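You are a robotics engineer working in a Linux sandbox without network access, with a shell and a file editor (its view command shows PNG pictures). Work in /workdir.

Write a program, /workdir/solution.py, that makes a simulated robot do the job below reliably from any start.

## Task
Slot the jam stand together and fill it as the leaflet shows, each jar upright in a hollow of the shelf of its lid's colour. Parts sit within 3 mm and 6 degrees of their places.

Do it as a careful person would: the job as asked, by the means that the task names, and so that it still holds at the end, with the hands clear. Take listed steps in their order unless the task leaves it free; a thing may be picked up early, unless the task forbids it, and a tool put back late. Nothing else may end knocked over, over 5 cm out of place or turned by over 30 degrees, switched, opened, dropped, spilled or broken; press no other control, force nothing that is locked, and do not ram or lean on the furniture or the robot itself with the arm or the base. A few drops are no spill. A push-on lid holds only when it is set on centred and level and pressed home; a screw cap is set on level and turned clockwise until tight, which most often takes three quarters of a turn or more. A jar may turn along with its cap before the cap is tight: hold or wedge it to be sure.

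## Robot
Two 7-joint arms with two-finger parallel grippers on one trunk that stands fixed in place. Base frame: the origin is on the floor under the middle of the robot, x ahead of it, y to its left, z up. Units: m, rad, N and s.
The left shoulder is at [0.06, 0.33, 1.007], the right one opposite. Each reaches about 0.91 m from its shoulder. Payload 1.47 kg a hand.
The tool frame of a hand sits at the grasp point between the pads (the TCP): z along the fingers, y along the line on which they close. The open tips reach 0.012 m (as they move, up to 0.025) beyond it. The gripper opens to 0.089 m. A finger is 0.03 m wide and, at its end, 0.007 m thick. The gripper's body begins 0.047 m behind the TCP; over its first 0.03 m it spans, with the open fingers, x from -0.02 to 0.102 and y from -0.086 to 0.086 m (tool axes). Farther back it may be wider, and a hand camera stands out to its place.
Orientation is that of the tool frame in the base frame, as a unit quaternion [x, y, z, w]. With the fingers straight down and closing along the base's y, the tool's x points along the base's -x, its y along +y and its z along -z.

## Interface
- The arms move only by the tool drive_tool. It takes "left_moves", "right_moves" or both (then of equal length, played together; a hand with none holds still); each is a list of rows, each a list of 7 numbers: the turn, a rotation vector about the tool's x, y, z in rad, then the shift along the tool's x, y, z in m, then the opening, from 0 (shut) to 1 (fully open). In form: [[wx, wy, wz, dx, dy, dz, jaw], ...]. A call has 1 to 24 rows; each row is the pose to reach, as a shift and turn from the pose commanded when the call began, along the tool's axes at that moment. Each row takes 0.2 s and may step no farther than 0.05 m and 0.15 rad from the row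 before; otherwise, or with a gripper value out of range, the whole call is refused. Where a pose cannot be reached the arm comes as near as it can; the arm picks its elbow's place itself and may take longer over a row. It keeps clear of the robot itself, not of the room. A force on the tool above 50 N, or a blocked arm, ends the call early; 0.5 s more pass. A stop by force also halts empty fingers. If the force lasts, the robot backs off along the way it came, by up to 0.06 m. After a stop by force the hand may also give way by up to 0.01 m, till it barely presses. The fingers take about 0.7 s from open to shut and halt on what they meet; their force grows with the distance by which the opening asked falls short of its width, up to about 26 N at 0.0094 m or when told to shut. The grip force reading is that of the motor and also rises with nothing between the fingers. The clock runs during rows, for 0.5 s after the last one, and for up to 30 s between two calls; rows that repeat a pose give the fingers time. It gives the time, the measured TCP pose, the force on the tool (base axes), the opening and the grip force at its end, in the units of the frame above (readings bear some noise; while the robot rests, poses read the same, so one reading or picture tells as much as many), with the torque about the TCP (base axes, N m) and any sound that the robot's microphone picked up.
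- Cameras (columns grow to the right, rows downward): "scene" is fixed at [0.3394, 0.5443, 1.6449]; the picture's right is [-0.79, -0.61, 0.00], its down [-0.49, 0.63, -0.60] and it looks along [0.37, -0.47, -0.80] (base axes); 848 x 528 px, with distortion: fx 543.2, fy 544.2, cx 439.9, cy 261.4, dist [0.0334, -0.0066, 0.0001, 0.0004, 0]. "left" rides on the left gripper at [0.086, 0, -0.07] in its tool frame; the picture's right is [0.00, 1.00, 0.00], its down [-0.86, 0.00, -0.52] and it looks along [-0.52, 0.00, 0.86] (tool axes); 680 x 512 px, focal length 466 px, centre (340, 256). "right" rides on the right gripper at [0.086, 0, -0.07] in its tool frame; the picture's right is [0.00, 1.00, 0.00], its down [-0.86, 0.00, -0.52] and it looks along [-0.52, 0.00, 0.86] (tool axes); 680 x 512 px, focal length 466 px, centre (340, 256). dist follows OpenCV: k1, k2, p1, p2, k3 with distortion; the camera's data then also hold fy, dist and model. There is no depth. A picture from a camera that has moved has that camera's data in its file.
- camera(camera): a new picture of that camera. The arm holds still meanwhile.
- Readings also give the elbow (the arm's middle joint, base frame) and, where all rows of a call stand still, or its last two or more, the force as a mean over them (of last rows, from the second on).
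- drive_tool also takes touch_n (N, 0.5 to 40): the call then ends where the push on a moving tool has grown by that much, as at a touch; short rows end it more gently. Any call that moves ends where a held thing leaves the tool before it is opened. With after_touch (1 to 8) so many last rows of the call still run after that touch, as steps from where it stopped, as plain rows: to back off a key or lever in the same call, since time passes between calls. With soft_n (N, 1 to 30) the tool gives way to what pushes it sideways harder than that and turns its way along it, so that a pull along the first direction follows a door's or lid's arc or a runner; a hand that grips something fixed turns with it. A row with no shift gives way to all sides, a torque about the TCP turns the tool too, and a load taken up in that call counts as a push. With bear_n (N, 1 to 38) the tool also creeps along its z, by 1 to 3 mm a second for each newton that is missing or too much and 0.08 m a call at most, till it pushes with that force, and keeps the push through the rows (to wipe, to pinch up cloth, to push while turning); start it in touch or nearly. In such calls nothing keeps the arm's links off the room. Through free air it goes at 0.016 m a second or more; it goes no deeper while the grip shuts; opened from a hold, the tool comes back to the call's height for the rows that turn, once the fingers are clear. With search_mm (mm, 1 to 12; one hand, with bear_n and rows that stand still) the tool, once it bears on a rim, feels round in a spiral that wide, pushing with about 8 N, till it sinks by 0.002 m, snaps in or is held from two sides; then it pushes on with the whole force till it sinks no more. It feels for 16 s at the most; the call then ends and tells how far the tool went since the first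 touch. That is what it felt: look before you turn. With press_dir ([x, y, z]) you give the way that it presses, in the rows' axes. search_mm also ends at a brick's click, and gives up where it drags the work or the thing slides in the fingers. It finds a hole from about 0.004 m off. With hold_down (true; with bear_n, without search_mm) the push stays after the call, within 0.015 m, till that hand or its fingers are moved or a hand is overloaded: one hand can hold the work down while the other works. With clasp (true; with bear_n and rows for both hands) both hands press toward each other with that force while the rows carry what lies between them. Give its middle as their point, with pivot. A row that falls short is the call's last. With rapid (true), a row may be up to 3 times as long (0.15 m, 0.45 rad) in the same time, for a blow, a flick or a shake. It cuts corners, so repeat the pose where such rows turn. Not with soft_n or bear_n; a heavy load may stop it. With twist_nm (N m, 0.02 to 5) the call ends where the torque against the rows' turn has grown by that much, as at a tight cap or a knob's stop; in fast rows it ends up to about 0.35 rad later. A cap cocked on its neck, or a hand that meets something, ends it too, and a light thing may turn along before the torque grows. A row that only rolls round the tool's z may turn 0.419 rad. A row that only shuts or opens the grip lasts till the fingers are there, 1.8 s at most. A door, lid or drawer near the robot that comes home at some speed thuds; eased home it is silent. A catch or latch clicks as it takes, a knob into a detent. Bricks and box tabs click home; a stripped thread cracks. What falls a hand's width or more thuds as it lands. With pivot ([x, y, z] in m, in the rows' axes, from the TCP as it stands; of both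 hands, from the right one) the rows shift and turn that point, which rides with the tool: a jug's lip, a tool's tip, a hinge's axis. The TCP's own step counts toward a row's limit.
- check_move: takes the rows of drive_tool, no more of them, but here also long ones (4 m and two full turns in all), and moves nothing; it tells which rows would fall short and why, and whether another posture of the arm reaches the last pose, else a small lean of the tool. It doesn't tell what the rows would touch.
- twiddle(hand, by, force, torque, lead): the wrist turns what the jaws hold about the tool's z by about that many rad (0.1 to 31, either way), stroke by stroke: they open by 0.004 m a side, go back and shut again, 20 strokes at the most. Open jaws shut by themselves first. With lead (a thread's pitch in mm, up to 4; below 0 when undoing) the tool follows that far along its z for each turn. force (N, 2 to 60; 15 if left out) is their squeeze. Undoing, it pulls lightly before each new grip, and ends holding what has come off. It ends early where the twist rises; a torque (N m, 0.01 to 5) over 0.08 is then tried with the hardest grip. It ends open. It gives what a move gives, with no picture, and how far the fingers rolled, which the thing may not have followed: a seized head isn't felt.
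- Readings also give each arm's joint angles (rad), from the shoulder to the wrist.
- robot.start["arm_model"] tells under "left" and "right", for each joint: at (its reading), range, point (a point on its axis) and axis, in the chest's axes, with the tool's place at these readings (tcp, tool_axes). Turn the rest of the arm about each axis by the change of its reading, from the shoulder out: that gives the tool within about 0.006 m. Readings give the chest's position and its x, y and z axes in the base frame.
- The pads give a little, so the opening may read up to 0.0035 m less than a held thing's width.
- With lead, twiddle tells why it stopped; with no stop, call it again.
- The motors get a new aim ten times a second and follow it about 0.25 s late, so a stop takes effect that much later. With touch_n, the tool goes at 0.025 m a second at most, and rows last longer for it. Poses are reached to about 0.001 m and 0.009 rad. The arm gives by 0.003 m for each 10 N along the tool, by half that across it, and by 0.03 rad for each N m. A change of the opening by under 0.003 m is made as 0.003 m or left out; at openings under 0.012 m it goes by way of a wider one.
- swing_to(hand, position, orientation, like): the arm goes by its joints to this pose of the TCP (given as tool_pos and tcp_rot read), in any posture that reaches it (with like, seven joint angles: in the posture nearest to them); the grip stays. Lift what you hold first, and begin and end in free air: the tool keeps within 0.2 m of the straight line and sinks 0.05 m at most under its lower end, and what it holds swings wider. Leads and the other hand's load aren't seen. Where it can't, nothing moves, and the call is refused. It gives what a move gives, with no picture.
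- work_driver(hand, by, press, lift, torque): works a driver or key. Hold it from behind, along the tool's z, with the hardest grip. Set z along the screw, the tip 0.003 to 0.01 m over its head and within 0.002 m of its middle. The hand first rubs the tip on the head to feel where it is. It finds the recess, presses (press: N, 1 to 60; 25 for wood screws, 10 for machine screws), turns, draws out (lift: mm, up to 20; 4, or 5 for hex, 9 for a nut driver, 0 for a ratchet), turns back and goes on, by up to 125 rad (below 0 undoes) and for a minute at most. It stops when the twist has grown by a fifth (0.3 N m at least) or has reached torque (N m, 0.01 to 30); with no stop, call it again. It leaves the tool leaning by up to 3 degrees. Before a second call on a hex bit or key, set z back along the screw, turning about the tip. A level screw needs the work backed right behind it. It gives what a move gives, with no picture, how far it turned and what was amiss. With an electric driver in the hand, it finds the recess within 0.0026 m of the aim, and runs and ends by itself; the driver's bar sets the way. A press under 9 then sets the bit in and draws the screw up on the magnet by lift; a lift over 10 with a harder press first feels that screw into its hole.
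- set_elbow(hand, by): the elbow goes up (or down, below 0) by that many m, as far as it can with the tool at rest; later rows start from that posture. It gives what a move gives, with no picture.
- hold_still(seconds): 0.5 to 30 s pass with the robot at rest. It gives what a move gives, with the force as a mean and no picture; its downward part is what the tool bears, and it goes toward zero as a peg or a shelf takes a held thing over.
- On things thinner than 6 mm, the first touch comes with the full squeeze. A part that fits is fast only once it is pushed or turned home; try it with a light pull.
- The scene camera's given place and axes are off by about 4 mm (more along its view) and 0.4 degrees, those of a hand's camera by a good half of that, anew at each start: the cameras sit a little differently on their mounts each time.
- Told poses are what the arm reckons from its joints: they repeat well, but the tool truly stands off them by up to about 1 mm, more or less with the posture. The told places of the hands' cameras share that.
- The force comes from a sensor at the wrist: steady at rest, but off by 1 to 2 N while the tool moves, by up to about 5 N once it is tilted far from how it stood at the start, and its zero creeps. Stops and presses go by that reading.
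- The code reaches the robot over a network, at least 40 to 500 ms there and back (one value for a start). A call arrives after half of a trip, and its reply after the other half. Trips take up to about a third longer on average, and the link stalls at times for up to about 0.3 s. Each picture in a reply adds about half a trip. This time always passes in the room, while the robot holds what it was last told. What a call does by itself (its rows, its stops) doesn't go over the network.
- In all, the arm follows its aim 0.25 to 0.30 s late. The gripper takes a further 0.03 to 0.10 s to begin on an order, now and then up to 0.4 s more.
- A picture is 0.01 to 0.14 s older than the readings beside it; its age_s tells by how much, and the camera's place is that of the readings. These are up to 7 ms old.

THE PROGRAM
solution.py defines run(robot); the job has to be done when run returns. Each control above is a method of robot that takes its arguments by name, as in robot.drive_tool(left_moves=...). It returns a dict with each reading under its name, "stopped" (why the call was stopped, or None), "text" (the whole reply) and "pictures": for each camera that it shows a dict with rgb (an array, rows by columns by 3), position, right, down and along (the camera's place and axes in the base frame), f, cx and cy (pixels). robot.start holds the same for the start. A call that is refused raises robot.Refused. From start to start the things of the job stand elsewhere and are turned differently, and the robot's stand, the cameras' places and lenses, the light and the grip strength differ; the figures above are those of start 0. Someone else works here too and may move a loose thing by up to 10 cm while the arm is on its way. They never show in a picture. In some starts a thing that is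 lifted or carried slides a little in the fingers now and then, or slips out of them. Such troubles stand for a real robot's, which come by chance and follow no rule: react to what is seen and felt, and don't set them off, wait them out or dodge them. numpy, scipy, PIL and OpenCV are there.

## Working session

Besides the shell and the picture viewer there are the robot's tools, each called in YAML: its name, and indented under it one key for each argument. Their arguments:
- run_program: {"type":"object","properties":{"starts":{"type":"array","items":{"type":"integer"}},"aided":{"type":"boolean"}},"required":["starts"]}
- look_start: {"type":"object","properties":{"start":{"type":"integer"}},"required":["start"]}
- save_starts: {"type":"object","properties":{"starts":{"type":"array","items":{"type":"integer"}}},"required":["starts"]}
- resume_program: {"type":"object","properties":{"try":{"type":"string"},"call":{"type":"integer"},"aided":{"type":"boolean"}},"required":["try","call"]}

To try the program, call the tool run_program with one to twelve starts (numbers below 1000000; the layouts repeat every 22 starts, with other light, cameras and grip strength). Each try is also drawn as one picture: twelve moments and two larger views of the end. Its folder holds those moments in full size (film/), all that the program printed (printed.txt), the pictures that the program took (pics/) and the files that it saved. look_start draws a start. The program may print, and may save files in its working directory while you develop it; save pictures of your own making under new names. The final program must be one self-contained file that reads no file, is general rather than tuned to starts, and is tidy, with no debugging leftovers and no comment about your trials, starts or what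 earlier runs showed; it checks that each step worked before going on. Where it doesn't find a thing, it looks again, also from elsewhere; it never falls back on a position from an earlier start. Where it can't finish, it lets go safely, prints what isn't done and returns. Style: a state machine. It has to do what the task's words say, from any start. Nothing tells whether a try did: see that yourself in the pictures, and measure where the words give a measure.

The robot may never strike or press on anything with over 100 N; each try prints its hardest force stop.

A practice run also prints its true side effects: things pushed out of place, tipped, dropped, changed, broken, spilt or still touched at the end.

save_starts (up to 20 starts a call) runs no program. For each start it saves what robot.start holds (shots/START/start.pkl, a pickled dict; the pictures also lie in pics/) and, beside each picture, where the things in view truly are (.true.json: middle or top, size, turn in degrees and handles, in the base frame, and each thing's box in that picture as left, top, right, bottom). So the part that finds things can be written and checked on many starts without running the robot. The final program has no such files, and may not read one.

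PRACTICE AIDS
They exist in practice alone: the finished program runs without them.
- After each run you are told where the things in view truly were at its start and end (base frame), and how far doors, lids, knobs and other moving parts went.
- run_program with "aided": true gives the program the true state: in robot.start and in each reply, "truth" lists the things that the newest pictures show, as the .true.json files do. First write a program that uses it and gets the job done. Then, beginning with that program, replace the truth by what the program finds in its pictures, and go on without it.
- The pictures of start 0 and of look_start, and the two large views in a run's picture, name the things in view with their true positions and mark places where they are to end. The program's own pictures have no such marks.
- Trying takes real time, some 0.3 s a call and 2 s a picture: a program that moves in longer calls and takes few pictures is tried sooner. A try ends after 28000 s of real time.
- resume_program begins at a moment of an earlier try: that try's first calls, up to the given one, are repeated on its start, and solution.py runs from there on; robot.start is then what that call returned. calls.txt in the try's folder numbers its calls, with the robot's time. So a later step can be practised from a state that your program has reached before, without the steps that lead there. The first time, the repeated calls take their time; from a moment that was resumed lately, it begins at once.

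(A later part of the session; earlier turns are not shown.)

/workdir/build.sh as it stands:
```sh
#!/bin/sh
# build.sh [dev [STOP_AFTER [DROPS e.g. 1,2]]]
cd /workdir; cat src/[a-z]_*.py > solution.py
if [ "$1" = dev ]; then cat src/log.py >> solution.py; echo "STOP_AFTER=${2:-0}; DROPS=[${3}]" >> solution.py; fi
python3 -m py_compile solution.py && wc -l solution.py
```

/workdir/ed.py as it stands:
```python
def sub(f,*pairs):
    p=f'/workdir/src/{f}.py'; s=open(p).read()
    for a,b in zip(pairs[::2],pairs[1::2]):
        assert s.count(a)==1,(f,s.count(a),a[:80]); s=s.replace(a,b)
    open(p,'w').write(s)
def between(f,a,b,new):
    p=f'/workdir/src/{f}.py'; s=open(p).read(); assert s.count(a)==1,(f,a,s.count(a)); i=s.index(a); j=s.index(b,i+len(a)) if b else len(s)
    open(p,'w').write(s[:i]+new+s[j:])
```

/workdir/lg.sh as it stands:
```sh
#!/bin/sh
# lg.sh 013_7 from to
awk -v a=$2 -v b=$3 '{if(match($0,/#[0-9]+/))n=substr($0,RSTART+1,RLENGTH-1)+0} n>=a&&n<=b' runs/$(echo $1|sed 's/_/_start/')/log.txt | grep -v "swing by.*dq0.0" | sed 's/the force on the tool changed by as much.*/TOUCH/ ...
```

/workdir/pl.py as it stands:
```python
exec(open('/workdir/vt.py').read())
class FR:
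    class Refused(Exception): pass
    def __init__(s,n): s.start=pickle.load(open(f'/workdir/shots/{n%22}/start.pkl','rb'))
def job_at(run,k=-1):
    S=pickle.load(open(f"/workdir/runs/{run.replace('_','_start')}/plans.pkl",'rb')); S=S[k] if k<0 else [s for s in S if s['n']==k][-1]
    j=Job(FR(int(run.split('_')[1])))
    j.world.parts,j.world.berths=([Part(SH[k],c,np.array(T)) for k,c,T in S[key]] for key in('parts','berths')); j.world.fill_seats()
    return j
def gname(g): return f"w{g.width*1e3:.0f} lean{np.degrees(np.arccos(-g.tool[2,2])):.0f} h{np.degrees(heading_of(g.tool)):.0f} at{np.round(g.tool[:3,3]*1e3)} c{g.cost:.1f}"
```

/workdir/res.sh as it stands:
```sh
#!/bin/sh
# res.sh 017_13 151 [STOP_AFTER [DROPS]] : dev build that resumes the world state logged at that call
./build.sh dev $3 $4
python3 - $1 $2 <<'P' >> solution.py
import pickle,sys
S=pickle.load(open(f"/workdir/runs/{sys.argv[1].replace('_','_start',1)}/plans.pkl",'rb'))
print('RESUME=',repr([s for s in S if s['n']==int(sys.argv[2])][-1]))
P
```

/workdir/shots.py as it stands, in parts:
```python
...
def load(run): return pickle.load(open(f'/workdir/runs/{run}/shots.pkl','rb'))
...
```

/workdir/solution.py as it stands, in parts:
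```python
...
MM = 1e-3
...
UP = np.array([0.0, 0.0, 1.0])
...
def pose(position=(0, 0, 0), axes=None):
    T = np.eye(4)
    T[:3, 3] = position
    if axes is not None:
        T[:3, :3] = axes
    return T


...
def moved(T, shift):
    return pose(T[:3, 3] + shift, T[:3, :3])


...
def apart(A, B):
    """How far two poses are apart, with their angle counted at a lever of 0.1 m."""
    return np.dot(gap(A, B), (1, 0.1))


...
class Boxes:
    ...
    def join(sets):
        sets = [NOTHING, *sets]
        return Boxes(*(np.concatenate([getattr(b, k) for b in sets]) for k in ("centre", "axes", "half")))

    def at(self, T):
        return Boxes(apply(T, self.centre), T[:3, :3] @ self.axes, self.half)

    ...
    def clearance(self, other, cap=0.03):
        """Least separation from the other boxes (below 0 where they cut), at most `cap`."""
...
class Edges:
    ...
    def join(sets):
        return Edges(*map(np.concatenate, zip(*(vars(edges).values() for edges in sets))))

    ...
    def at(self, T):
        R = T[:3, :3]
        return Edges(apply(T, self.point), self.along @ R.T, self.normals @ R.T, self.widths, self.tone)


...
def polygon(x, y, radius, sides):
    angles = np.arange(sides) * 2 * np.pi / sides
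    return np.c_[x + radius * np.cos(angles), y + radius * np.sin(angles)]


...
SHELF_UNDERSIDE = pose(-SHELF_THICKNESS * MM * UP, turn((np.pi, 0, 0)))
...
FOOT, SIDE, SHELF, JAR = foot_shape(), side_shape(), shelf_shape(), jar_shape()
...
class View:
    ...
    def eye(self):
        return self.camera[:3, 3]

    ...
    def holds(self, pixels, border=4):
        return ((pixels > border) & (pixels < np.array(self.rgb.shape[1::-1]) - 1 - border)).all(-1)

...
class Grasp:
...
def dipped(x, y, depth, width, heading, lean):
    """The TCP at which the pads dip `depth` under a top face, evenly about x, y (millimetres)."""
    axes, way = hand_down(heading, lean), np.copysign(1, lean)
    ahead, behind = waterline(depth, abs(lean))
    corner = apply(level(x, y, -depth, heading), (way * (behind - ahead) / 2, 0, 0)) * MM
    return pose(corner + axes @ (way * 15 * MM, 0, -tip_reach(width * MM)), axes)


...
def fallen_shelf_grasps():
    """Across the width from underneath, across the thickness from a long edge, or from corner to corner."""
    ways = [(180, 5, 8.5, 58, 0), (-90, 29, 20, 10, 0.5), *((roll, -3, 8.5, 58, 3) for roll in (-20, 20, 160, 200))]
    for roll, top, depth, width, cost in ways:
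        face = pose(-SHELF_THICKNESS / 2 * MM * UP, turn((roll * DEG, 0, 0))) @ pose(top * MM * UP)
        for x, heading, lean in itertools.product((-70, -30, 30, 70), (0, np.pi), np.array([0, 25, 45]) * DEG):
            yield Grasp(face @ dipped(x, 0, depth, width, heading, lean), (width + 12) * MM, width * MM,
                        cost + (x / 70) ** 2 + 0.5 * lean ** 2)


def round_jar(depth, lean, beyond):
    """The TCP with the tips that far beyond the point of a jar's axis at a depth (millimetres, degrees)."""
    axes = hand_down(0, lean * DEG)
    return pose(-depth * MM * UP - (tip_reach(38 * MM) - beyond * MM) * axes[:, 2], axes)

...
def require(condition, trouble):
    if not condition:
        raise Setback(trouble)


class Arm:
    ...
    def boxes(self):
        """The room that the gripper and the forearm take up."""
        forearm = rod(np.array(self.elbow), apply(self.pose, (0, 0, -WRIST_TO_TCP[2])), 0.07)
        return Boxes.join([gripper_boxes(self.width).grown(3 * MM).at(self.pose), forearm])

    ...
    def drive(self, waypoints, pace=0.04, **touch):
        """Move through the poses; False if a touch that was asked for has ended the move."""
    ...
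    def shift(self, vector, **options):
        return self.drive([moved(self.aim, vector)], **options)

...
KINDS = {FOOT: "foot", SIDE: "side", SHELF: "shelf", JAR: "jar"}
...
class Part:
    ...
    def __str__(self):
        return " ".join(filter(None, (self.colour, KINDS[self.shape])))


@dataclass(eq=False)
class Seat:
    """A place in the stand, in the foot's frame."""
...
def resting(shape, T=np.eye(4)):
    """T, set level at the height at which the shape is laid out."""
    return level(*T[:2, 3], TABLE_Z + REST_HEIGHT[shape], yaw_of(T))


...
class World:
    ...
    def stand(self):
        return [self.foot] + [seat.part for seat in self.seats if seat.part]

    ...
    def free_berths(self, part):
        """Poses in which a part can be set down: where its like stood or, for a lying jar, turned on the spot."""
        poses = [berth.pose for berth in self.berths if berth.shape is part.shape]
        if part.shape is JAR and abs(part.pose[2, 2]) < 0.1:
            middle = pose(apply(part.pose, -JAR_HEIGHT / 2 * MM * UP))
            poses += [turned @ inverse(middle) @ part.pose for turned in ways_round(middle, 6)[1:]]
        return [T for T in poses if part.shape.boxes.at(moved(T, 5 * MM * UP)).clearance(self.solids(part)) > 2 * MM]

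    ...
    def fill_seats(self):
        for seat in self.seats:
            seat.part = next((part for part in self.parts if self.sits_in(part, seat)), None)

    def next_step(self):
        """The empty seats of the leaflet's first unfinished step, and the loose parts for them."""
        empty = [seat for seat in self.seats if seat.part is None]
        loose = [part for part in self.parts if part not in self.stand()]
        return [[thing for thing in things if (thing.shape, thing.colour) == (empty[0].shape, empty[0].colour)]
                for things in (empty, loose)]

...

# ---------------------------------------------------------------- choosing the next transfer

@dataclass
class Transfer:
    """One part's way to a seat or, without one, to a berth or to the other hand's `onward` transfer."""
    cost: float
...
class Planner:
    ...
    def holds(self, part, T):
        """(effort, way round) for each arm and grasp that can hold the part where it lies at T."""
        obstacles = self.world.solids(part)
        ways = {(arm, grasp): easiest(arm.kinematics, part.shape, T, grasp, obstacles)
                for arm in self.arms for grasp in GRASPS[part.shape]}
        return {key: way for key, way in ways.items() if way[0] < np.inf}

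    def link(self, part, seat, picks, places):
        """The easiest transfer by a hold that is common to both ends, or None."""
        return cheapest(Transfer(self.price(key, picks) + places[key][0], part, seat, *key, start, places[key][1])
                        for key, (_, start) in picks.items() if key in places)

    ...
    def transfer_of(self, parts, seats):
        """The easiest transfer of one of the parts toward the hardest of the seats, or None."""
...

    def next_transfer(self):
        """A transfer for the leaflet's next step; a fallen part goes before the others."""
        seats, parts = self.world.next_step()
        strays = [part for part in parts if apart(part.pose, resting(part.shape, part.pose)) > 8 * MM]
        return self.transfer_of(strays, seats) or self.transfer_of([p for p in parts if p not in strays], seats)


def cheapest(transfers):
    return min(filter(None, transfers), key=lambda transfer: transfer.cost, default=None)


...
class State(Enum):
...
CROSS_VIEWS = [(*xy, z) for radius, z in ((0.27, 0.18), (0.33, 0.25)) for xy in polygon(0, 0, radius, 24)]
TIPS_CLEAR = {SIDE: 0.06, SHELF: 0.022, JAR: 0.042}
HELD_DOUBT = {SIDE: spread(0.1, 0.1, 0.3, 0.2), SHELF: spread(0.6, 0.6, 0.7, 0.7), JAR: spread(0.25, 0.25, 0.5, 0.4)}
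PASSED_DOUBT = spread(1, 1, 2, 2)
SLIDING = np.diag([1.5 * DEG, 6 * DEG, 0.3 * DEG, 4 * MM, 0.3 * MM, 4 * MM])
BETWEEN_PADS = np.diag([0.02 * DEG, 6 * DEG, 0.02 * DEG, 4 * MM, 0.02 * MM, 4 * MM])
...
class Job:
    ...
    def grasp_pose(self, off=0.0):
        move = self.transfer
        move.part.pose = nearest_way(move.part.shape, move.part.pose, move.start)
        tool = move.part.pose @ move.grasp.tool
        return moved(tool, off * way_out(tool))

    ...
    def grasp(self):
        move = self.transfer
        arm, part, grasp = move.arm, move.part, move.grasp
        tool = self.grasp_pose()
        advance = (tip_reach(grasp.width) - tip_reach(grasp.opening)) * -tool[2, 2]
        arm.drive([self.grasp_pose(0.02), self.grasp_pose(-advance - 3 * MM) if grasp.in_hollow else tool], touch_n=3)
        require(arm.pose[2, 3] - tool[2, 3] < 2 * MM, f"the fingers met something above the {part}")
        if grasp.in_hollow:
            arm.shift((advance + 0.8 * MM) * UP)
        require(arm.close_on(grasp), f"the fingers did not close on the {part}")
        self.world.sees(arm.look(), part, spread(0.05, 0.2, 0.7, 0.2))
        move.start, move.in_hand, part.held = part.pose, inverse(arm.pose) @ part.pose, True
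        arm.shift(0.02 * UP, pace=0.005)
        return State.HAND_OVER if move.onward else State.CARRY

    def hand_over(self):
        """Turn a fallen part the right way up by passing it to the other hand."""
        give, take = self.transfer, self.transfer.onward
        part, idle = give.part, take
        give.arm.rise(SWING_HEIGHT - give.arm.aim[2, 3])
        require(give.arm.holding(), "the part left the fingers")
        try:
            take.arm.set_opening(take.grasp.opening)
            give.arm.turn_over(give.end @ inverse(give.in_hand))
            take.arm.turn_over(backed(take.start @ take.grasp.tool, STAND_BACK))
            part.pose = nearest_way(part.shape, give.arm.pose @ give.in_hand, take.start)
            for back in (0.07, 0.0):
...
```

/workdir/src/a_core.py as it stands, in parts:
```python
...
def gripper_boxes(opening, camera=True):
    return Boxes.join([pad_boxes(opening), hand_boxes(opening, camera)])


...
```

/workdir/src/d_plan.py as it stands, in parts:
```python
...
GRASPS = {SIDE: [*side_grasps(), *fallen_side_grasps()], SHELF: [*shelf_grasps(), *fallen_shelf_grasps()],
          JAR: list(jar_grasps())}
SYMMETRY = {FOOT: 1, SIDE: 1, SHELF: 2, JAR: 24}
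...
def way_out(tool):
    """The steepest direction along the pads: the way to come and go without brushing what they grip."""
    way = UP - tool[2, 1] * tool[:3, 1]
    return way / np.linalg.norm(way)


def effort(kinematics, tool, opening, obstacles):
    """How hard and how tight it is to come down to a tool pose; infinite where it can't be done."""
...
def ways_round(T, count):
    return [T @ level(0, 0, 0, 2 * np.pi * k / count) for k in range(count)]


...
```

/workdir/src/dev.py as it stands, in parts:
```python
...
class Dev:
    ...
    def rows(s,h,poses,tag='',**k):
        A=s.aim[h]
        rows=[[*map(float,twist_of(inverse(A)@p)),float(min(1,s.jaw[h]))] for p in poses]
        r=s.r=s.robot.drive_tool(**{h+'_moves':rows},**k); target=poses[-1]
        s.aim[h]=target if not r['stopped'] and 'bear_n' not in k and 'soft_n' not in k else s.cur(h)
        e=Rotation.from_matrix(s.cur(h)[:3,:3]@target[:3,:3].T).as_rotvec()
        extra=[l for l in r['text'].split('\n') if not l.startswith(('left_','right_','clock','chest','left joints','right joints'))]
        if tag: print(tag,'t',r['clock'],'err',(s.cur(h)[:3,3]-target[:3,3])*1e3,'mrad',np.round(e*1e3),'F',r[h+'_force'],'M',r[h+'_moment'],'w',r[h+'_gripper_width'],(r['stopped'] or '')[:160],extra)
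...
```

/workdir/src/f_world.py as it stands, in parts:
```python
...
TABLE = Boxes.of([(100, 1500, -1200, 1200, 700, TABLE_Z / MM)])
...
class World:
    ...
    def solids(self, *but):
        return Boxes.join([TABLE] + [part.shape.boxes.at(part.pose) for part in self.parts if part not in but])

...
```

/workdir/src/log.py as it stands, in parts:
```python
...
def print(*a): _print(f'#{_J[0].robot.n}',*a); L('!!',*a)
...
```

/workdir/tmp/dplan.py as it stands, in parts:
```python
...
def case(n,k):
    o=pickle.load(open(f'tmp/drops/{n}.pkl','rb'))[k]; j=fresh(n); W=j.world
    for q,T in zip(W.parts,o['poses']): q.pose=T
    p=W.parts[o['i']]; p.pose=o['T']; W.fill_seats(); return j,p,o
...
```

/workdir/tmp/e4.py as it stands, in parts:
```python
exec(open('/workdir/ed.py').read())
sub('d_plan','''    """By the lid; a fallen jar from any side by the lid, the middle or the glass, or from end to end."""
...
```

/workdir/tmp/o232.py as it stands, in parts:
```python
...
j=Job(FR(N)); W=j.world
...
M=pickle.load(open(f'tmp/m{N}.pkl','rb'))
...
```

View /workdir/tmp/a.png

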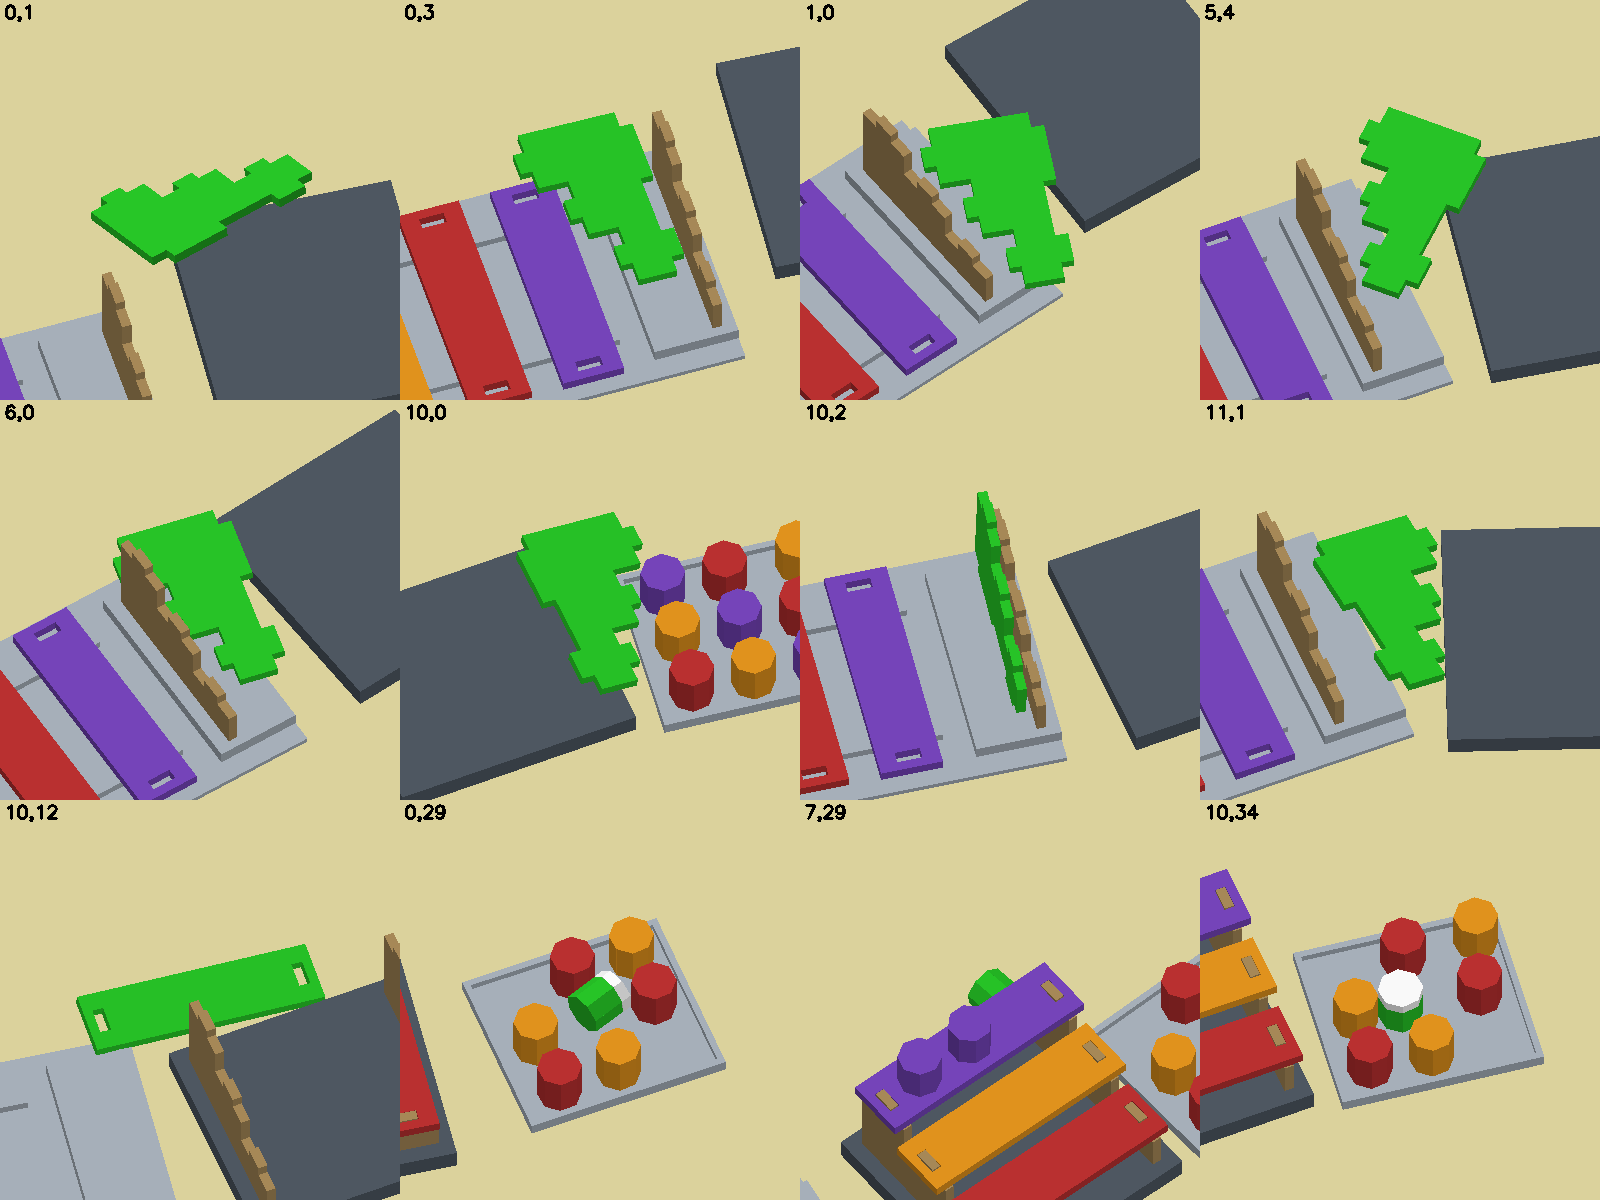

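```bash
cd /workdir; cat ed.py; grep -n "RESUME" -A8 src/log.py | head -40; grep -n "plans.pkl" -B4 src/log.py; grep -n "DROPS" -B3 -A10 src/log.py | head -50
```

```text
def sub(f,*pairs):
    p=f'/workdir/src/{f}.py'; s=open(p).read()
    for a,b in zip(pairs[::2],pairs[1::2]):
        assert s.count(a)==1,(f,s.count(a),a[:80]); s=s.replace(a,b)
    open(p,'w').write(s)
def between(f,a,b,new):
    p=f'/workdir/src/{f}.py'; s=open(p).read(); assert s.count(a)==1,(f,a,s.count(a)); i=s.index(a); j=s.index(b,i+len(a)) if b else len(s)
    open(p,'w').write(s[:i]+new+s[j:])
92:STOP_AFTER=0; RESUME=None; DROPS=()
93-def run(robot):
94:    if RESUME: robot.start['pictures']={c:robot.camera(camera=c)['pictures'][c] for c in ('left','right')}
95-    spy=Spy(robot); j=_J[0]=Job(spy); j.robot=spy
96-    try:
97:        if RESUME:
98-            SH={v:k for k,v in KINDS.items()}
99:            j.world.parts,j.world.berths=([Part(SH[k],c,np.array(T)) for k,c,T in RESUME[key]] for key in('parts','berths')); j.world.fill_seats()
100:            for h,a in j.arms.items(): a.mount=np.array(RESUME['mounts'][h]); a.calibrated=True; a.opening=min(a.width,FULL_OPENING); a.settle()
101-        j.run(); [j.robot.camera(camera=c) for c in ('scene',)]
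102-    except Exception: traceback.print_exc(file=sys.stdout); traceback.print_exc(file=_L)
103-    print('t',_T[0],'MB',resource.getrusage(0).ru_maxrss//1024); pickle.dump(_P[:260],open('pics.pkl','wb')); pickle.dump(_S,open('plans.pkl','wb')); _L.close()
99-            j.world.parts,j.world.berths=([Part(SH[k],c,np.array(T)) for k,c,T in RESUME[key]] for key in('parts','berths')); j.world.fill_seats()
100-            for h,a in j.arms.items(): a.mount=np.array(RESUME['mounts'][h]); a.calibrated=True; a.opening=min(a.width,FULL_OPENING); a.settle()
101-        j.run(); [j.robot.camera(camera=c) for c in ('scene',)]
102-    except Exception: traceback.print_exc(file=sys.stdout); traceback.print_exc(file=_L)
103:    print('t',_T[0],'MB',resource.getrusage(0).ru_maxrss//1024); pickle.dump(_P[:260],open('pics.pkl','wb')); pickle.dump(_S,open('plans.pkl','wb')); _L.close()
40-    setattr(cls,name,g)
41-def _drive(f,self,wp,*a,**k):
42-    j=_J[0]; step=len(j.world.stand())
43:    if getattr(j,'_state','')=='carry' and step in DROPS and step not in self.robot.dropped and len(wp)>12:
44-        self.robot.dropped.add(step); self.robot.drop=int(np.random.default_rng().uniform(0,.85)*len(wp))
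45-    try: return f(self,wp,*a,**k)
46-    finally:
47-      if wp:
48-        e=self.pose[:3,3]-wp[-1][:3,3]; t=_J[0].transfer; h=''; last=self.robot.last
49-        if t and t.in_hand is not None and getattr(_J[0],'_state','') in('seat','release'): h=' home'+_v(self.pose[:3,3]-(t.end@inverse(t.in_hand))[:3,3])
50-        L(f'  #{self.robot.n} t{_T[0]:.0f} {self.hand[0]} n{len(wp)} {"T%g"%k["touch_n"] if "touch_n" in k else ""} at{_v(self.pose[:3,3])}{h or " err"+_v(e)} F{_v(last[self.hand+"_force"],1)} w{self.width*1e3:.1f}',(last['stopped'] or '').split(':')[-1][:42],_v(self.joints,1) if len(wp)>8 else '')
51-_wrap(Arm,'drive',_drive)
52-def _swing(f,self,T,like):
53-    p=self.pose; q=np.array(self.joints); r=f(self,T,like); L(f'  #{self.robot.n} t{_T[0]:.0f} {self.hand[0]} swing by{_v(self.pose[:3,3]-p[:3,3])} dq{abs(self.joints-q).max():.1f} off{abs(np.array(like)-self.joints).max():.1f}',self.robot.last['stopped'] or ''); return r
--
74-        if name=='press': print('press',[(f'{d*1e3:.1f}',str(s.part),int(p.way@(1,2,3))) for d,s,p in self.faults()])
75-        if name=='plan' and STOP_AFTER and len(W.stand())>STOP_AFTER and not self.faults(): return State.FINISH
76-        r=f(self); t=self.transfer
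77:        if name=='grasp' and -len(W.stand()) in DROPS and -len(W.stand()) not in self.robot.dropped:
78-            self.robot.dropped.add(-len(W.stand())); g=np.random.default_rng(); t.true=t.in_hand; A=t.arm.pose
79-            d=g.uniform(2,7 if t.part.shape is SHELF else 20)*MM; t.in_hand=pose(axes=turn((0,g.normal()*1.5*DEG,0)))@inverse(A)@moved(A@t.in_hand,d*UP); L('!! slide',_v([d]))
80-        if name in('carry','gauge','seat') and hasattr(t,'true'): L('  ERR',name,_v(twist_of(inverse(t.true)@t.in_hand)))
81-        if name=='survey':
82-            L('  mounts',[_v(twist_of(a.mount)) for a in self.arms.values()])
83-            if W.missing(): print('missing',[(KINDS[a],b) for a,b in W.missing().elements()])
84-        if name=='plan' and t and r is State.APPROACH:
85-            L(f'  == {t.part} {t.arm.hand} cost {t.cost:.1f} lean {np.degrees(np.arccos(-t.grasp.tool[2,2])):.0f} at{_v(t.grasp.tool[:3,3])} w{t.grasp.width*1e3:.0f} from{_v(t.start[:3,3])} to{_v(t.end[:3,3])}','' if t.seat else 'RELAY' if not t.onward else f'PASS lean {np.degrees(np.arccos(-t.onward.grasp.tool[2,2])):.0f} at{_v(t.onward.grasp.tool[:3,3])}')
86-        if name in('check','inspect'):
87-            L('  off',' '.join(f'{KINDS[s.shape][:2]}'+_v(apply(inverse(W.foot.pose),apply(s.part.pose,q))-apply(s.place,q)) for s in W.seats for q in[(0,.061,.108) if s.shape is SIDE else (0,0,0)] if s.part and (name=='inspect' or s.part is t.part)))
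--
89-    _wrap(Job,name,after)
90-for _s in State:
91-    if _s is not State.END: _state(_s.name.lower())
92:STOP_AFTER=0; RESUME=None; DROPS=()
93-def run(robot):
94-    if RESUME: robot.start['pictures']={c:robot.camera(camera=c)['pictures'][c] for c in ('left','right')}
95-    spy=Spy(robot); j=_J[0]=Job(spy); j.robot=spy
96-    try:
97-        if RESUME:
98-            SH={v:k for k,v in KINDS.items()}
99-            j.world.parts,j.world.berths=([Part(SH[k],c,np.array(T)) for k,c,T in RESUME[key]] for key in('parts','berths')); j.world.fill_seats()
100-            for h,a in j.arms.items(): a.mount=np.array(RESUME['mounts'][h]); a.calibrated=True; a.opening=min(a.width,FULL_OPENING); a.settle()
101-        j.run(); [j.robot.camera(camera=c) for c in ('scene',)]
102-    except Exception: traceback.print_exc(file=sys.stdout); traceback.print_exc(file=_L)
```

```bash
cd /workdir && cat > tmp/e1.py <<'E'
exec(open('/workdir/ed.py').read())
sub('d_plan','''    """Across the width from underneath, across the thickness from a long edge, or from corner to corner."""
''','''    """Across the width or the thickness, from corner to corner or, at worst, by the wall beyond a slot."""
''','''                        cost + (x / 70) ** 2 + 0.5 * lean ** 2)


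def round_jar''','''                        cost + (x / 70) ** 2 + 0.5 * lean ** 2)
    for face, heading in itertools.product((np.eye(4), SHELF_UNDERSIDE), (-np.pi / 2, np.pi / 2)):
        for lean in (-np.pi / 4, np.pi / 4):
            yield Grasp(face @ dipped(105.6, 0, 8.5, 8.8, heading, lean), 12.2 * MM, 8.8 * MM, 6)


def round_jar''')
sub('f_world','''        """Poses in which a part can be set down: where its like stood or, for a lying jar, turned on the spot."""
        poses = [berth.pose for berth in self.berths if berth.shape is part.shape]
''','''        """Poses in which a part can be set down: where its like stood; a jar also where a shelf lay or it lies."""
        poses = [berth.pose for berth in self.berths if berth.shape is part.shape]
        poses += [resting(JAR, berth.pose) for berth in self.berths if berth.shape is SHELF and part.shape is JAR]
''','''        return " ".join(filter(None, (self.colour, KINDS[self.shape])))
''','''        return " ".join(filter(None, (self.colour, KINDS[self.shape])))

    def has_fallen(self):
        return apart(self.pose, resting(self.shape, self.pose)) > 8 * MM
''')
between('g_job','    def next_transfer(self):','\n\ndef cheapest','''    def make_room(self, part):
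        """A transfer that takes the nearest jar away from beside a part, or None; finished shelves stay filled."""
        def room(T):
            return JAR.boxes.at(T).clearance(part.shape.boxes.at(part.pose), ELBOW_ROOM)

        world = self.world
        crowd = [jar for jar in world.parts if jar.shape is JAR and jar is not part and room(jar.pose) < ELBOW_ROOM
                 and (jar.colour == part.colour or jar not in world.stand())]
        for jar in sorted(crowd, key=lambda jar: room(jar.pose)):
            picks = self.holds(jar, jar.pose)
            berths = [T for T in world.free_berths(jar) if room(T) == ELBOW_ROOM]
            if best := cheapest(self.link(jar, None, picks, self.holds(jar, T)) for T in berths):
                return best
        return None

    def next_transfer(self):
        """A transfer for the leaflet's next step; a fallen part goes before the others."""
        seats, parts = self.world.next_step()
        return (self.transfer_of([part for part in parts if part.has_fallen()], seats)
                or self.transfer_of([part for part in parts if not part.has_fallen()], seats)
                or cheapest(map(self.make_room, parts)))
''')
sub('g_job','''# ---------------------------------------------------------------- choosing the next transfer
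''','''# ---------------------------------------------------------------- choosing the next transfer

ELBOW_ROOM = 0.03

''','''TIPS_CLEAR = {SIDE: 0.06, SHELF: 0.022, JAR: 0.042}
''','''TIPS_CLEAR = {SIDE: 0.06, SHELF: 0.022, JAR: 0.042}
GRASP_SLACK = {SIDE: 2 * MM, SHELF: 2 * MM, JAR: 7 * MM}
SIDESTEPS = [(0, 0), *polygon(0, 0, 8 * MM, 12), *polygon(0, 0, 16 * MM, 12)]
''','''        arm.drive([self.grasp_pose(0.02), self.grasp_pose(-advance - 3 * MM) if grasp.in_hollow else tool], touch_n=3)
        require(arm.pose[2, 3] - tool[2, 3] < 2 * MM, f"the fingers met something above the {part}")
        if grasp.in_hollow:
            arm.shift((advance + 0.8 * MM) * UP)
''','''        deepest = self.grasp_pose(-advance - 3 * MM) if grasp.in_hollow else tool
        touched = not arm.drive([self.grasp_pose(0.02), deepest], touch_n=3)
        require(arm.pose[2, 3] - tool[2, 3] < GRASP_SLACK[part.shape], f"the fingers met something above the {part}")
        if grasp.in_hollow or touched:
            arm.shift((advance + 0.8 * MM) * UP)
''','''        arm.shift(0.02 * UP, pace=0.005)
        return State.HAND_OVER if move.onward else State.CARRY
''','''        arm.shift(0.02 * UP, pace=0.005)
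        if part.has_fallen():
            self.sidestep(arm)
        return State.HAND_OVER if move.onward else State.CARRY

    def sidestep(self, arm):
        """Draw the load out from under whatever stands in its way up."""
        body, obstacles = self.body(arm)

        def room(step):
            return min(body.at(moved(arm.aim, (*step, z))).clearance(obstacles, 8 * MM) for z in np.arange(9) * 0.015)

        arm.shift((*max(SIDESTEPS, key=room), 0), pace=0.005, touch_n=3)
''')
E
python3 tmp/e1.py && ./build.sh && awk 'length>120' solution.py; cat > tmp/o232b.py <<'E'
exec(open('/workdir/tmp/o232.py').read())
j.world=W=world(); j.planner=Planner(W,j.arms.values())
W.parts=[Part(SH[k],c,T) for k,c,T in pickle.load(open('tmp/w232.pkl','rb'))]; W.fill_seats(); p=W.parts[-1]
for (a,g),(e,T) in j.planner.holds(p,p.pose).items(): print(a.hand,gname(g),round(e,2),(T@g.tool)[:3,2:].T.ravel())
t=j.planner.next_transfer(); print(t.cost,t.arm.hand,t.onward and gname(t.onward.grasp))
pk=lambda L:[(KINDS[q.shape],q.colour,q.pose.tolist()) for q in L]
pickle.dump([dict(n=208,parts=pk(W.parts),berths=pk(W.berths),mounts={h:M[h].tolist() for h in M})],open('runs/046_start232/plans.pkl','wb'))
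E
python3 tmp/o232b.py
```

```text
2135 solution.py
left w9 lean135 h-90 at[106.  -7. -29.] c6.0 0.19 [ 0.01 -0.09 -1.    0.49  0.08  0.8 ]
left w9 lean135 h90 at[106.   7. -29.] c6.0 0.26 [ 0.01 -0.09 -1.    0.7   0.11  0.8 ]
right w9 lean135 h-90 at[106.  -7. -29.] c6.0 0.19 [ 0.01 -0.09 -1.    0.49  0.08  0.8 ]
9.20362316879832 right w58 lean0 h0 at[ 0.  0. 13.] c0.0
```

```bash
cd /workdir && cat > tmp/e2.py <<'E'
exec(open('/workdir/ed.py').read())
sub('g_job','''        deepest = self.grasp_pose(-advance - 3 * MM) if grasp.in_hollow else tool
        touched = not arm.drive([self.grasp_pose(0.02), deepest], touch_n=3)
''','''        arm.drive([self.grasp_pose(0.02), self.grasp_pose(-advance - 3 * MM) if grasp.in_hollow else tool], touch_n=3)
''','if grasp.in_hollow or touched:','if grasp.in_hollow:')
E
python3 tmp/e2.py; sh res.sh 046_232 208 4
```

```text
2238 solution.py
```

resume_program:
  try: "046_start232"
  call: 208
  aided: true

```text
start 232: the program ran to its end; ended at 528 s after 108 calls; force stops 0; side effects: none; picture: runs/047_start232/film.png
truly, at the start (base frame, m): slate foot middle [0.609, -0.032, 0.76], turned 8.0 degrees; stepped side middle [0.578, 0.172, 0.815], turned -87.0 degrees; stepped side middle [0.58, 0.127, 0.815], turned -87.0 degrees; red jar shelf middle [0.568, 0.34, 0.768], turned 3.0 degrees; red jam jar middle [0.543, -0.23, 0.776], turned -94.0 degrees; red jam jar middle [0.589, -0.35, 0.776], turned -134.0 degrees; red jam jar middle [0.647, -0.296, 0.776], turned -174.0 degrees; orange jar shelf middle [0.563, 0.427, 0.768], turned 3.0 degrees; orange jam jar middle [0.539, -0.288, 0.776], turned -54.0 degrees; orange jam jar middle [0.597, -0.234, 0.776], turned -94.0 degrees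; orange jam jar middle [0.642, -0.354, 0.776], turned -134.0 degrees; purple jar shelf middle [0.573, 0.252, 0.768], turned 3.0 degrees; purple jam jar middle [0.535, -0.346, 0.776], turned -14.0 degrees; purple jam jar middle [0.593, -0.292, 0.776], turned -54.0 degrees; purple jam jar middle [0.651, -0.238, 0.776], turned -94.0 degrees; rimmed jar board middle [0.593, -0.292, 0.756], turned -94.0 degrees
truly, at the end (base frame, m): slate foot middle [0.609, -0.032, 0.76], turned 8.0 degrees; stepped side middle [0.704, -0.019, 0.817], turned 8.0 degrees; stepped side middle [0.514, -0.045, 0.816], turned 8.0 degrees; red jar shelf middle [0.568, 0.34, 0.768], turned 3.0 degrees; red jam jar middle [0.543, -0.23, 0.776], turned -94.0 degrees; red jam jar middle [0.589, -0.35, 0.776], turned -134.0 degrees; red jam jar middle [0.647, -0.296, 0.776], turned -174.0 degrees; orange jar shelf middle [0.609, -0.032, 0.839], turned -172.0 degrees; orange jam jar middle [0.539, -0.288, 0.776], turned -54.0 degrees; orange jam jar middle [0.597, -0.234, 0.776], turned -94.0 degrees; orange jam jar middle [0.642, -0.354, 0.776], turned -134.0 degrees; purple jar shelf middle [0.601, 0.029, 0.867], turned 8.0 degrees; purple jam jar middle [0.535, -0.346, 0.776], turned -14.0 degrees; purple jam jar middle [0.593, -0.292, 0.776], turned -54.0 degrees; purple jam jar middle [0.651, -0.238, 0.776], turned -94.0 degrees
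#83 press [('1.4', 'orange shelf', -3)]
#105 Not done: still to be put in: red shelf, purple jar, purple jar, purple jar, orange jar, orange jar, orange jar, red jar, red jar, red jar
#106 t 528.0 MB 149
```

```bash
cd /workdir; sh lg.sh 047_232 0 48 | cut -c1-140 | head -70
```

```text
  #1 t347 l swing by[0.0 -0.1 0.3] dq0.1 off0.1 
SURVEY #2 t348
  mounts ['[4.6 2.4 3.6 -2.5 2.2 -2.9]', '[0.4 4.3 -1.4 -0.4 -1.0 0.9]']
PLAN #2 t348
  == orange shelf right cost 9.2 lean 135 at[105.6 -6.7 -29.4] w9 from[599.9 79.3 773.1] to[512.8 -22.1 1197.4] PASS lean 0 at[0.0 0.0 12.6]
APPROACH #2 t348
  #3 t351 l n4  at[525.8 226.1 1100.5] err[-0.5 0.0 0.5] F[-0.9 -2.1 -1.8] w88.8  
  #4 t355 l swing by[-195.5 354.0 49.8] dq2.5 off0.0 
  #5 t357 l n5  at[329.9 580.3 1149.8] err[-0.1 0.3 -0.2] F[-0.1 -0.1 -0.1] w88.8  
  #6 t360 r swing by[163.1 663.7 -50.4] dq1.6 off0.7 
  #7 t364 r n14  at[494.0 83.5 906.7] err[0.9 -1.1 -0.5] F[-0.1 0.7 0.2] w11.9  [0.8 0.5 -0.0 1.5 -0.1 1.2 -0.9]
  #9 pic 0 right
     fit shelf n104 s0.87 d[0.2 -3.2 -2.4 1.1 0.9 -0.9]
  #10 t369 r n9  at[491.4 85.4 818.6] err[-0.2 0.1 -0.4] F[-0.6 0.8 -0.3] w11.9  [0.8 0.6 -0.0 1.6 -0.1 1.0 -0.9]
  #11 pic 1 right
     fit shelf n60 s0.92 d[0.0 0.1 0.3 0.2 -0.2 0.4]
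GRASP #11 t369
  #12 t370 r n2 T3 at[491.7 84.4 796.9] err[0.2 -0.5 -0.0] F[-0.4 0.8 -0.3] w11.9  
  #13 t372 r n2  at[491.0 84.8 796.6] err[-0.5 -0.1 -0.3] F[-0.5 0.5 -0.1] w8.9  
  #14 pic 2 right
     fit shelf n23 s0.91 d[-0.0 0.6 0.5 -0.0 -0.0 0.0]
  #15 t373 r n1  at[491.1 85.1 817.6] err[-0.4 0.2 0.7] F[-0.6 0.5 -0.9] w8.9  
  #16 t374 r n1 T3 at[495.0 92.1 816.5] err[-0.5 0.3 -0.4] F[-0.8 0.3 -1.1] w8.9  
HAND_OVER #16 t374
  #17 t377 r n10  at[490.9 87.8 1100.7] err[-1.0 -0.5 0.7] F[-0.1 0.9 -0.8] w8.9  [0.8 0.7 0.0 0.7 -0.1 1.8 -0.9]
  #18 t378 l n2  at[329.9 580.3 1149.8] err[-0.1 0.3 -0.2] F[-0.1 -0.1 0.0] w69.6  
  #19 REFUSED swing_to it found no way there; nothing moved
  #21 t388 r n20  at[584.6 -52.3 1118.9] err[0.5 -0.8 0.2] F[-0.1 0.3 -0.5] w8.9  [0.2 0.4 -0.2 1.5 1.3 1.7 2.0]
  #22 t390 l swing by[215.9 -489.3 80.9] dq1.2 off0.0 
  #23 pic 3 left
     fit shelf n262 s0.95 d[-25.3 0.3 -12.3 -0.5 6.1 0.0]
  #24 t392 l n1 T5 at[530.2 56.0 1215.1] err[-0.3 -0.3 -0.5] F[1.1 -3.3 -3.3] w69.6  
  #25 pic 4 left
     fit shelf n268 s0.97 d[-7.5 -1.4 0.9 0.7 0.4 0.6]
  #26 t396 l n1 T5 at[512.4 -7.8 1196.7] err[-0.3 0.4 -0.1] F[1.0 -3.4 -3.4] w69.6  
  #27 t397 l n2  at[512.6 -7.5 1196.8] err[-0.1 0.7 -0.0] F[1.2 -2.8 -2.8] w58.1  
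  #28 t398 r n2  at[583.9 -51.7 1118.4] err[-0.2 -0.2 -0.3] F[-0.9 -0.4 -0.7] w12.5  
  #29 t400 r n1  at[613.7 -153.3 1148.9] err[0.0 -0.1 0.5] F[-0.4 0.7 -0.1] w12.5  
  #30 t404 r swing by[-284.1 -427.1 1.5] dq2.1 off0.0 
  #31 t406 l swing by[60.5 259.6 -97.1] dq1.2 off0.8 
CARRY #31 t406
  #32 t410 l n17  at[572.6 252.5 845.8] err[-0.4 0.2 -0.4] F[0.1 0.0 0.2] w58.1  [0.1 0.3 0.0 2.0 0.0 0.8 0.2]
  #34 pic 5 left
     fit shelf n175 s0.91 d[-10.2 3.2 -9.2 0.2 1.1 -0.1]
SEAT #34 t411
  #35 t413 l n6  at[572.3 251.6 810.8] home[-0.5 0.5 24.6] F[0.2 -0.4 -0.1] w58.1  
  #36 t414 l n1 T3 at[573.1 251.1 803.5] home[0.3 0.0 17.3] F[0.2 -0.4 0.0] w58.1  
  #37 pic 6 left
     fit shelf n175 s0.92 d[-0.6 -1.3 1.6 0.4 0.1 -0.2]
  #38 t415 l n1  at[572.2 251.9 802.3] home[-0.3 0.9 15.9] F[0.1 -0.4 0.4] w58.1  
  #39 t417 l n2 T3 at[571.7 251.1 786.2] home[-0.8 0.1 -0.2] F[0.1 0.2 0.1] w58.1  TOUCH
RELEASE #39 t417
  #40 t418 l n2  at[571.8 251.1 786.2] home[-0.7 0.1 -0.2] F[-0.2 -0.4 0.0] w70.3  
  #41 t420 l n1  at[571.9 250.8 805.4] home[-0.6 -0.2 19.0] F[-0.2 -0.2 -0.2] w70.3  
  #42 t421 l n4  at[572.1 250.8 895.4] home[-0.4 -0.2 109.0] F[-0.2 -0.2 -0.7] w70.3  
CHECK #42 t421
  #43 t423 l n5  at[572.5 250.7 895.8] err[0.2 -0.1 -0.2] F[0.0 -0.2 -0.3] w70.3  
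  #45 pic 7 left
     fit shelf n264 s0.97 d[-1.5 0.5 -2.5 -0.7 -0.3 -0.1]
  off 
PLAN #45 t424
  == orange shelf left cost 0.7 lean 0 at[0.0 -21.0 19.5] w16 from[572.3 251.7 772.9] to[610.1 -31.1 844.9] 
APPROACH #45 t424
  #46 t426 l n6  at[573.3 231.0 902.3] err[-0.0 0.1 -0.1] F[0.1 0.0 0.1] w28.4  
  #48 pic 8 left
     fit shelf n227 s0.98 d[-0.0 0.0 0.1 -0.2 0.1 -0.1]
```

```bash
cd /workdir && cat > tmp/dloop.py <<'E'
exec(open('/workdir/tmp/dplan.py').read())
old={k:v for h in(0,1) for k,v in pickle.load(open(f'tmp/drops/a{h}.res','rb')).items()}
todo=[k for k,v in sorted(old.items()) if v[1] in('NOHOLD','NOWAY')][int(sys.argv[1])::2] if len(sys.argv)==2 and ',' not in sys.argv[1] else [tuple(map(int,a.split(','))) for a in sys.argv[1:]]
for key in todo:
    j,p,o=case(*key); W=j.world; steps=[]; t0=time.time()
    while p not in W.stand() and len(steps)<9:
        t=j.planner.next_transfer()
        if not t: steps.append('STUCK'); break
        e=t.onward or t; steps.append(('*' if t.part is p else '')+('pass-' if t.onward else '')+('seat' if e.seat else 'berth')); t.part.pose=e.end; W.fill_seats()
    print(key,old[key][1],KINDS[p.shape],' '.join(steps),round(time.time()-t0),flush=True)
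E
export OMP_NUM_THREADS=1 OPENBLAS_NUM_THREADS=1; (python3 tmp/dloop.py 0 > tmp/d0.txt 2>&1 & python3 tmp/dloop.py 1 > tmp/d1.txt 2>&1; wait); cat tmp/d0.txt tmp/d1.txt | sort -k4,4 -k3,3
```

```text
(0, 29) NOHOLD jar berth *pass-seat 10
(10, 34) NOHOLD jar berth *seat 5
(10, 37) NOHOLD jar seat seat *pass-berth *seat 27
(12, 35) NOHOLD jar STUCK 7
(15, 33) NOHOLD jar seat *pass-berth *seat 10
(16, 29) NOHOLD jar STUCK 6
(18, 33) NOHOLD jar seat berth *seat 16
(18, 37) NOHOLD jar seat *seat 22
(18, 45) NOHOLD jar seat berth *seat 37
(19, 32) NOHOLD jar seat seat berth *pass-seat 43
(20, 30) NOHOLD jar seat seat berth *seat 24
(21, 26) NOHOLD jar seat seat STUCK 18
(21, 27) NOHOLD jar seat berth *pass-seat 20
(3, 39) NOHOLD jar seat berth seat berth seat berth seat berth seat 152
(7, 29) NOHOLD jar STUCK 5
(7, 40) NOHOLD jar seat berth seat berth seat berth seat berth seat 162
(8, 28) NOHOLD jar seat *pass-seat 12
(0, 32) NOWAY jar *pass-berth seat seat *seat 14
(10, 35) NOWAY jar *pass-berth *seat 4
(15, 32) NOWAY jar *pass-berth *seat 7
(15, 34) NOWAY jar *pass-berth *seat 4
(15, 35) NOWAY jar *pass-berth *seat 4
(15, 37) NOWAY jar *pass-berth *seat 13
(15, 38) NOWAY jar *pass-berth *seat 10
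(15, 39) NOWAY jar *pass-berth *seat 10
(18, 35) NOWAY jar *pass-berth *seat 4
(18, 40) NOWAY jar *pass-berth *seat 6
(20, 34) NOWAY jar *pass-berth *seat 4
(20, 35) NOWAY jar *pass-berth *seat 5
(7, 25) NOWAY jar seat seat berth *pass-seat 32
(10, 12) NOHOLD shelf *pass-berth *seat 1
(0, 1) NOHOLD side seat STUCK 1
(0, 3) NOHOLD side seat *pass-seat 1
(0, 4) NOHOLD side seat *pass-seat 1
(1, 0) NOHOLD side seat *seat 1
(10, 0) NOHOLD side seat STUCK 2
(10, 2) NOHOLD side seat *seat 1
(11, 1) NOHOLD side seat STUCK 1
(20, 5) NOHOLD side STUCK 0
(5, 4) NOHOLD side seat *pass-seat 1
(6, 0) NOHOLD side seat *seat 1
(6, 3) NOHOLD side seat *seat 1
(18, 5) NOWAY side STUCK 0
```

```bash
cd /workdir; python3 tmp/ddraw.py 12,35 16,29 21,26 3,39 7,40 20,5 18,5 11,1; cat > tmp/why.py <<'E'
exec(open('/workdir/tmp/dplan.py').read())
for a in sys.argv[1:]:
    j,p,o=case(*map(int,a.split(','))); W=j.world
    if p.shape is SIDE:
        t=j.planner.next_transfer()
        if t and t.part is not p: t.part.pose=t.end; W.fill_seats()
    ob=W.solids(p); rows=[]
    for g in GRASPS[p.shape]:
        for P in ways_round(p.pose,SYMMETRY[p.shape]):
            tool=P@g.tool
            if tool[2,2]>-.2: continue
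            room=min(gripper_boxes(g.opening).at(moved(tool,r*way_out(tool))).clearance(ob,.008) for r in(0,.025,.06))
            reach=''.join(h[0] for h,A in j.arms.items() if effort(A.kinematics,tool,g.opening,TABLE.at(pose(-UP)))<np.inf)
            rows.append((round(room*1e3,1),reach,gname(g)))
    print(a,'best room',max(rows),'| reachable',sorted([r for r in rows if r[1]])[::-1][:2])
E
python3 tmp/why.py 12,35 16,29 21,26 7,29 3,39 7,40 20,5 18,5 11,1 0,1 10,0
```

```text
12,35 best room (np.float64(5.3), '', 'w38 lean105 h0 at[-20.  -0. -46.] c4.0') | reachable [(np.float64(-15.1), 'r', 'w38 lean40 h0 at[11. -0. -6.] c2.0'), (np.float64(-15.2), 'r', 'w38 lean60 h0 at[15. -0.  3.] c2.0')]
16,29 best room (8.0, '', 'w38 lean100 h0 at[ 18.  -0. -36.] c2.0') | reachable [(np.float64(-5.3), 'r', 'w38 lean80 h0 at[ 18.  -0. -30.] c2.0'), (np.float64(-6.7), 'r', 'w38 lean80 h0 at[ 18.  -0. -30.] c2.0')]
21,26 best room (np.float64(7.1), '', 'w38 lean100 h0 at[ 18.  -0. -36.] c2.0') | reachable [(np.float64(-0.8), 'r', 'w38 lean80 h0 at[ 18.  -0. -30.] c2.0'), (np.float64(-1.1), 'r', 'w38 lean80 h0 at[ 18.  -0. -17.] c2.0')]
7,29 best room (np.float64(7.4), '', 'w38 lean100 h0 at[ 18.  -0. -23.] c2.0') | reachable [(np.float64(-4.3), 'r', 'w38 lean80 h0 at[ 18.  -0. -17.] c2.0'), (np.float64(-5.5), 'r', 'w38 lean80 h0 at[18. -0. -3.] c2.0')]
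3,39 best room (np.float64(-2.8), 'lr', 'w38 lean90 h0 at[-21.  -0. -21.] c4.0') | reachable [(np.float64(-2.8), 'lr', 'w38 lean90 h0 at[-21.  -0. -21.] c4.0'), (np.float64(-2.8), 'lr', 'w38 lean75 h0 at[-20.  -0. -16.] c4.0')]
7,40 best room (np.float64(-0.1), 'lr', 'w38 lean90 h0 at[-21.  -0. -41.] c4.0') | reachable [(np.float64(-0.1), 'lr', 'w38 lean90 h0 at[-21.  -0. -41.] c4.0'), (np.float64(-0.7), 'lr', 'w38 lean105 h0 at[-20.  -0. -46.] c4.0')]
20,5 best room (8.0, '', 'w61 lean45 h0 at[23. 61. 86.] c1.5') | reachable [(np.float64(-0.4), 'lr', 'w80 lean90 h180 at[17.  0. 40.] c1.1'), (np.float64(-0.9), 'lr', 'w80 lean90 h180 at[19.  0. 40.] c1.5')]
18,5 best room (np.float64(3.3), '', 'w64 lean90 h0 at[-22. -58.  20.] c2.5') | reachable [(np.float64(2.5), 'r', 'w64 lean90 h0 at[-22. -64.  20.] c2.5'), (np.float64(2.0), 'r', 'w64 lean90 h0 at[-21. -62.  20.] c2.1')]
11,1 best room (np.float64(-1.6), 'lr', 'w64 lean90 h0 at[-21. -62.  20.] c2.1') | reachable [(np.float64(-1.6), 'lr', 'w64 lean90 h0 at[-21. -62.  20.] c2.1'), (np.float64(-2.3), 'lr', 'w64 lean90 h0 at[-22. -64.  20.] c2.5')]
0,1 best room (np.float64(5.0), '', 'w61 lean45 h180 at[-23.  61.  86.] c1.5') | reachable []
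10,0 best room (np.float64(-0.3), 'r', 'w61 lean75 h180 at[-21.  61.  85.] c2.1') | reachable [(np.float64(-0.3), 'r', 'w61 lean75 h180 at[-21.  61.  85.] c2.1'), (np.float64(-0.3), 'r', 'w61 lean75 h0 at[-21.  61.  85.] c2.1')]
```

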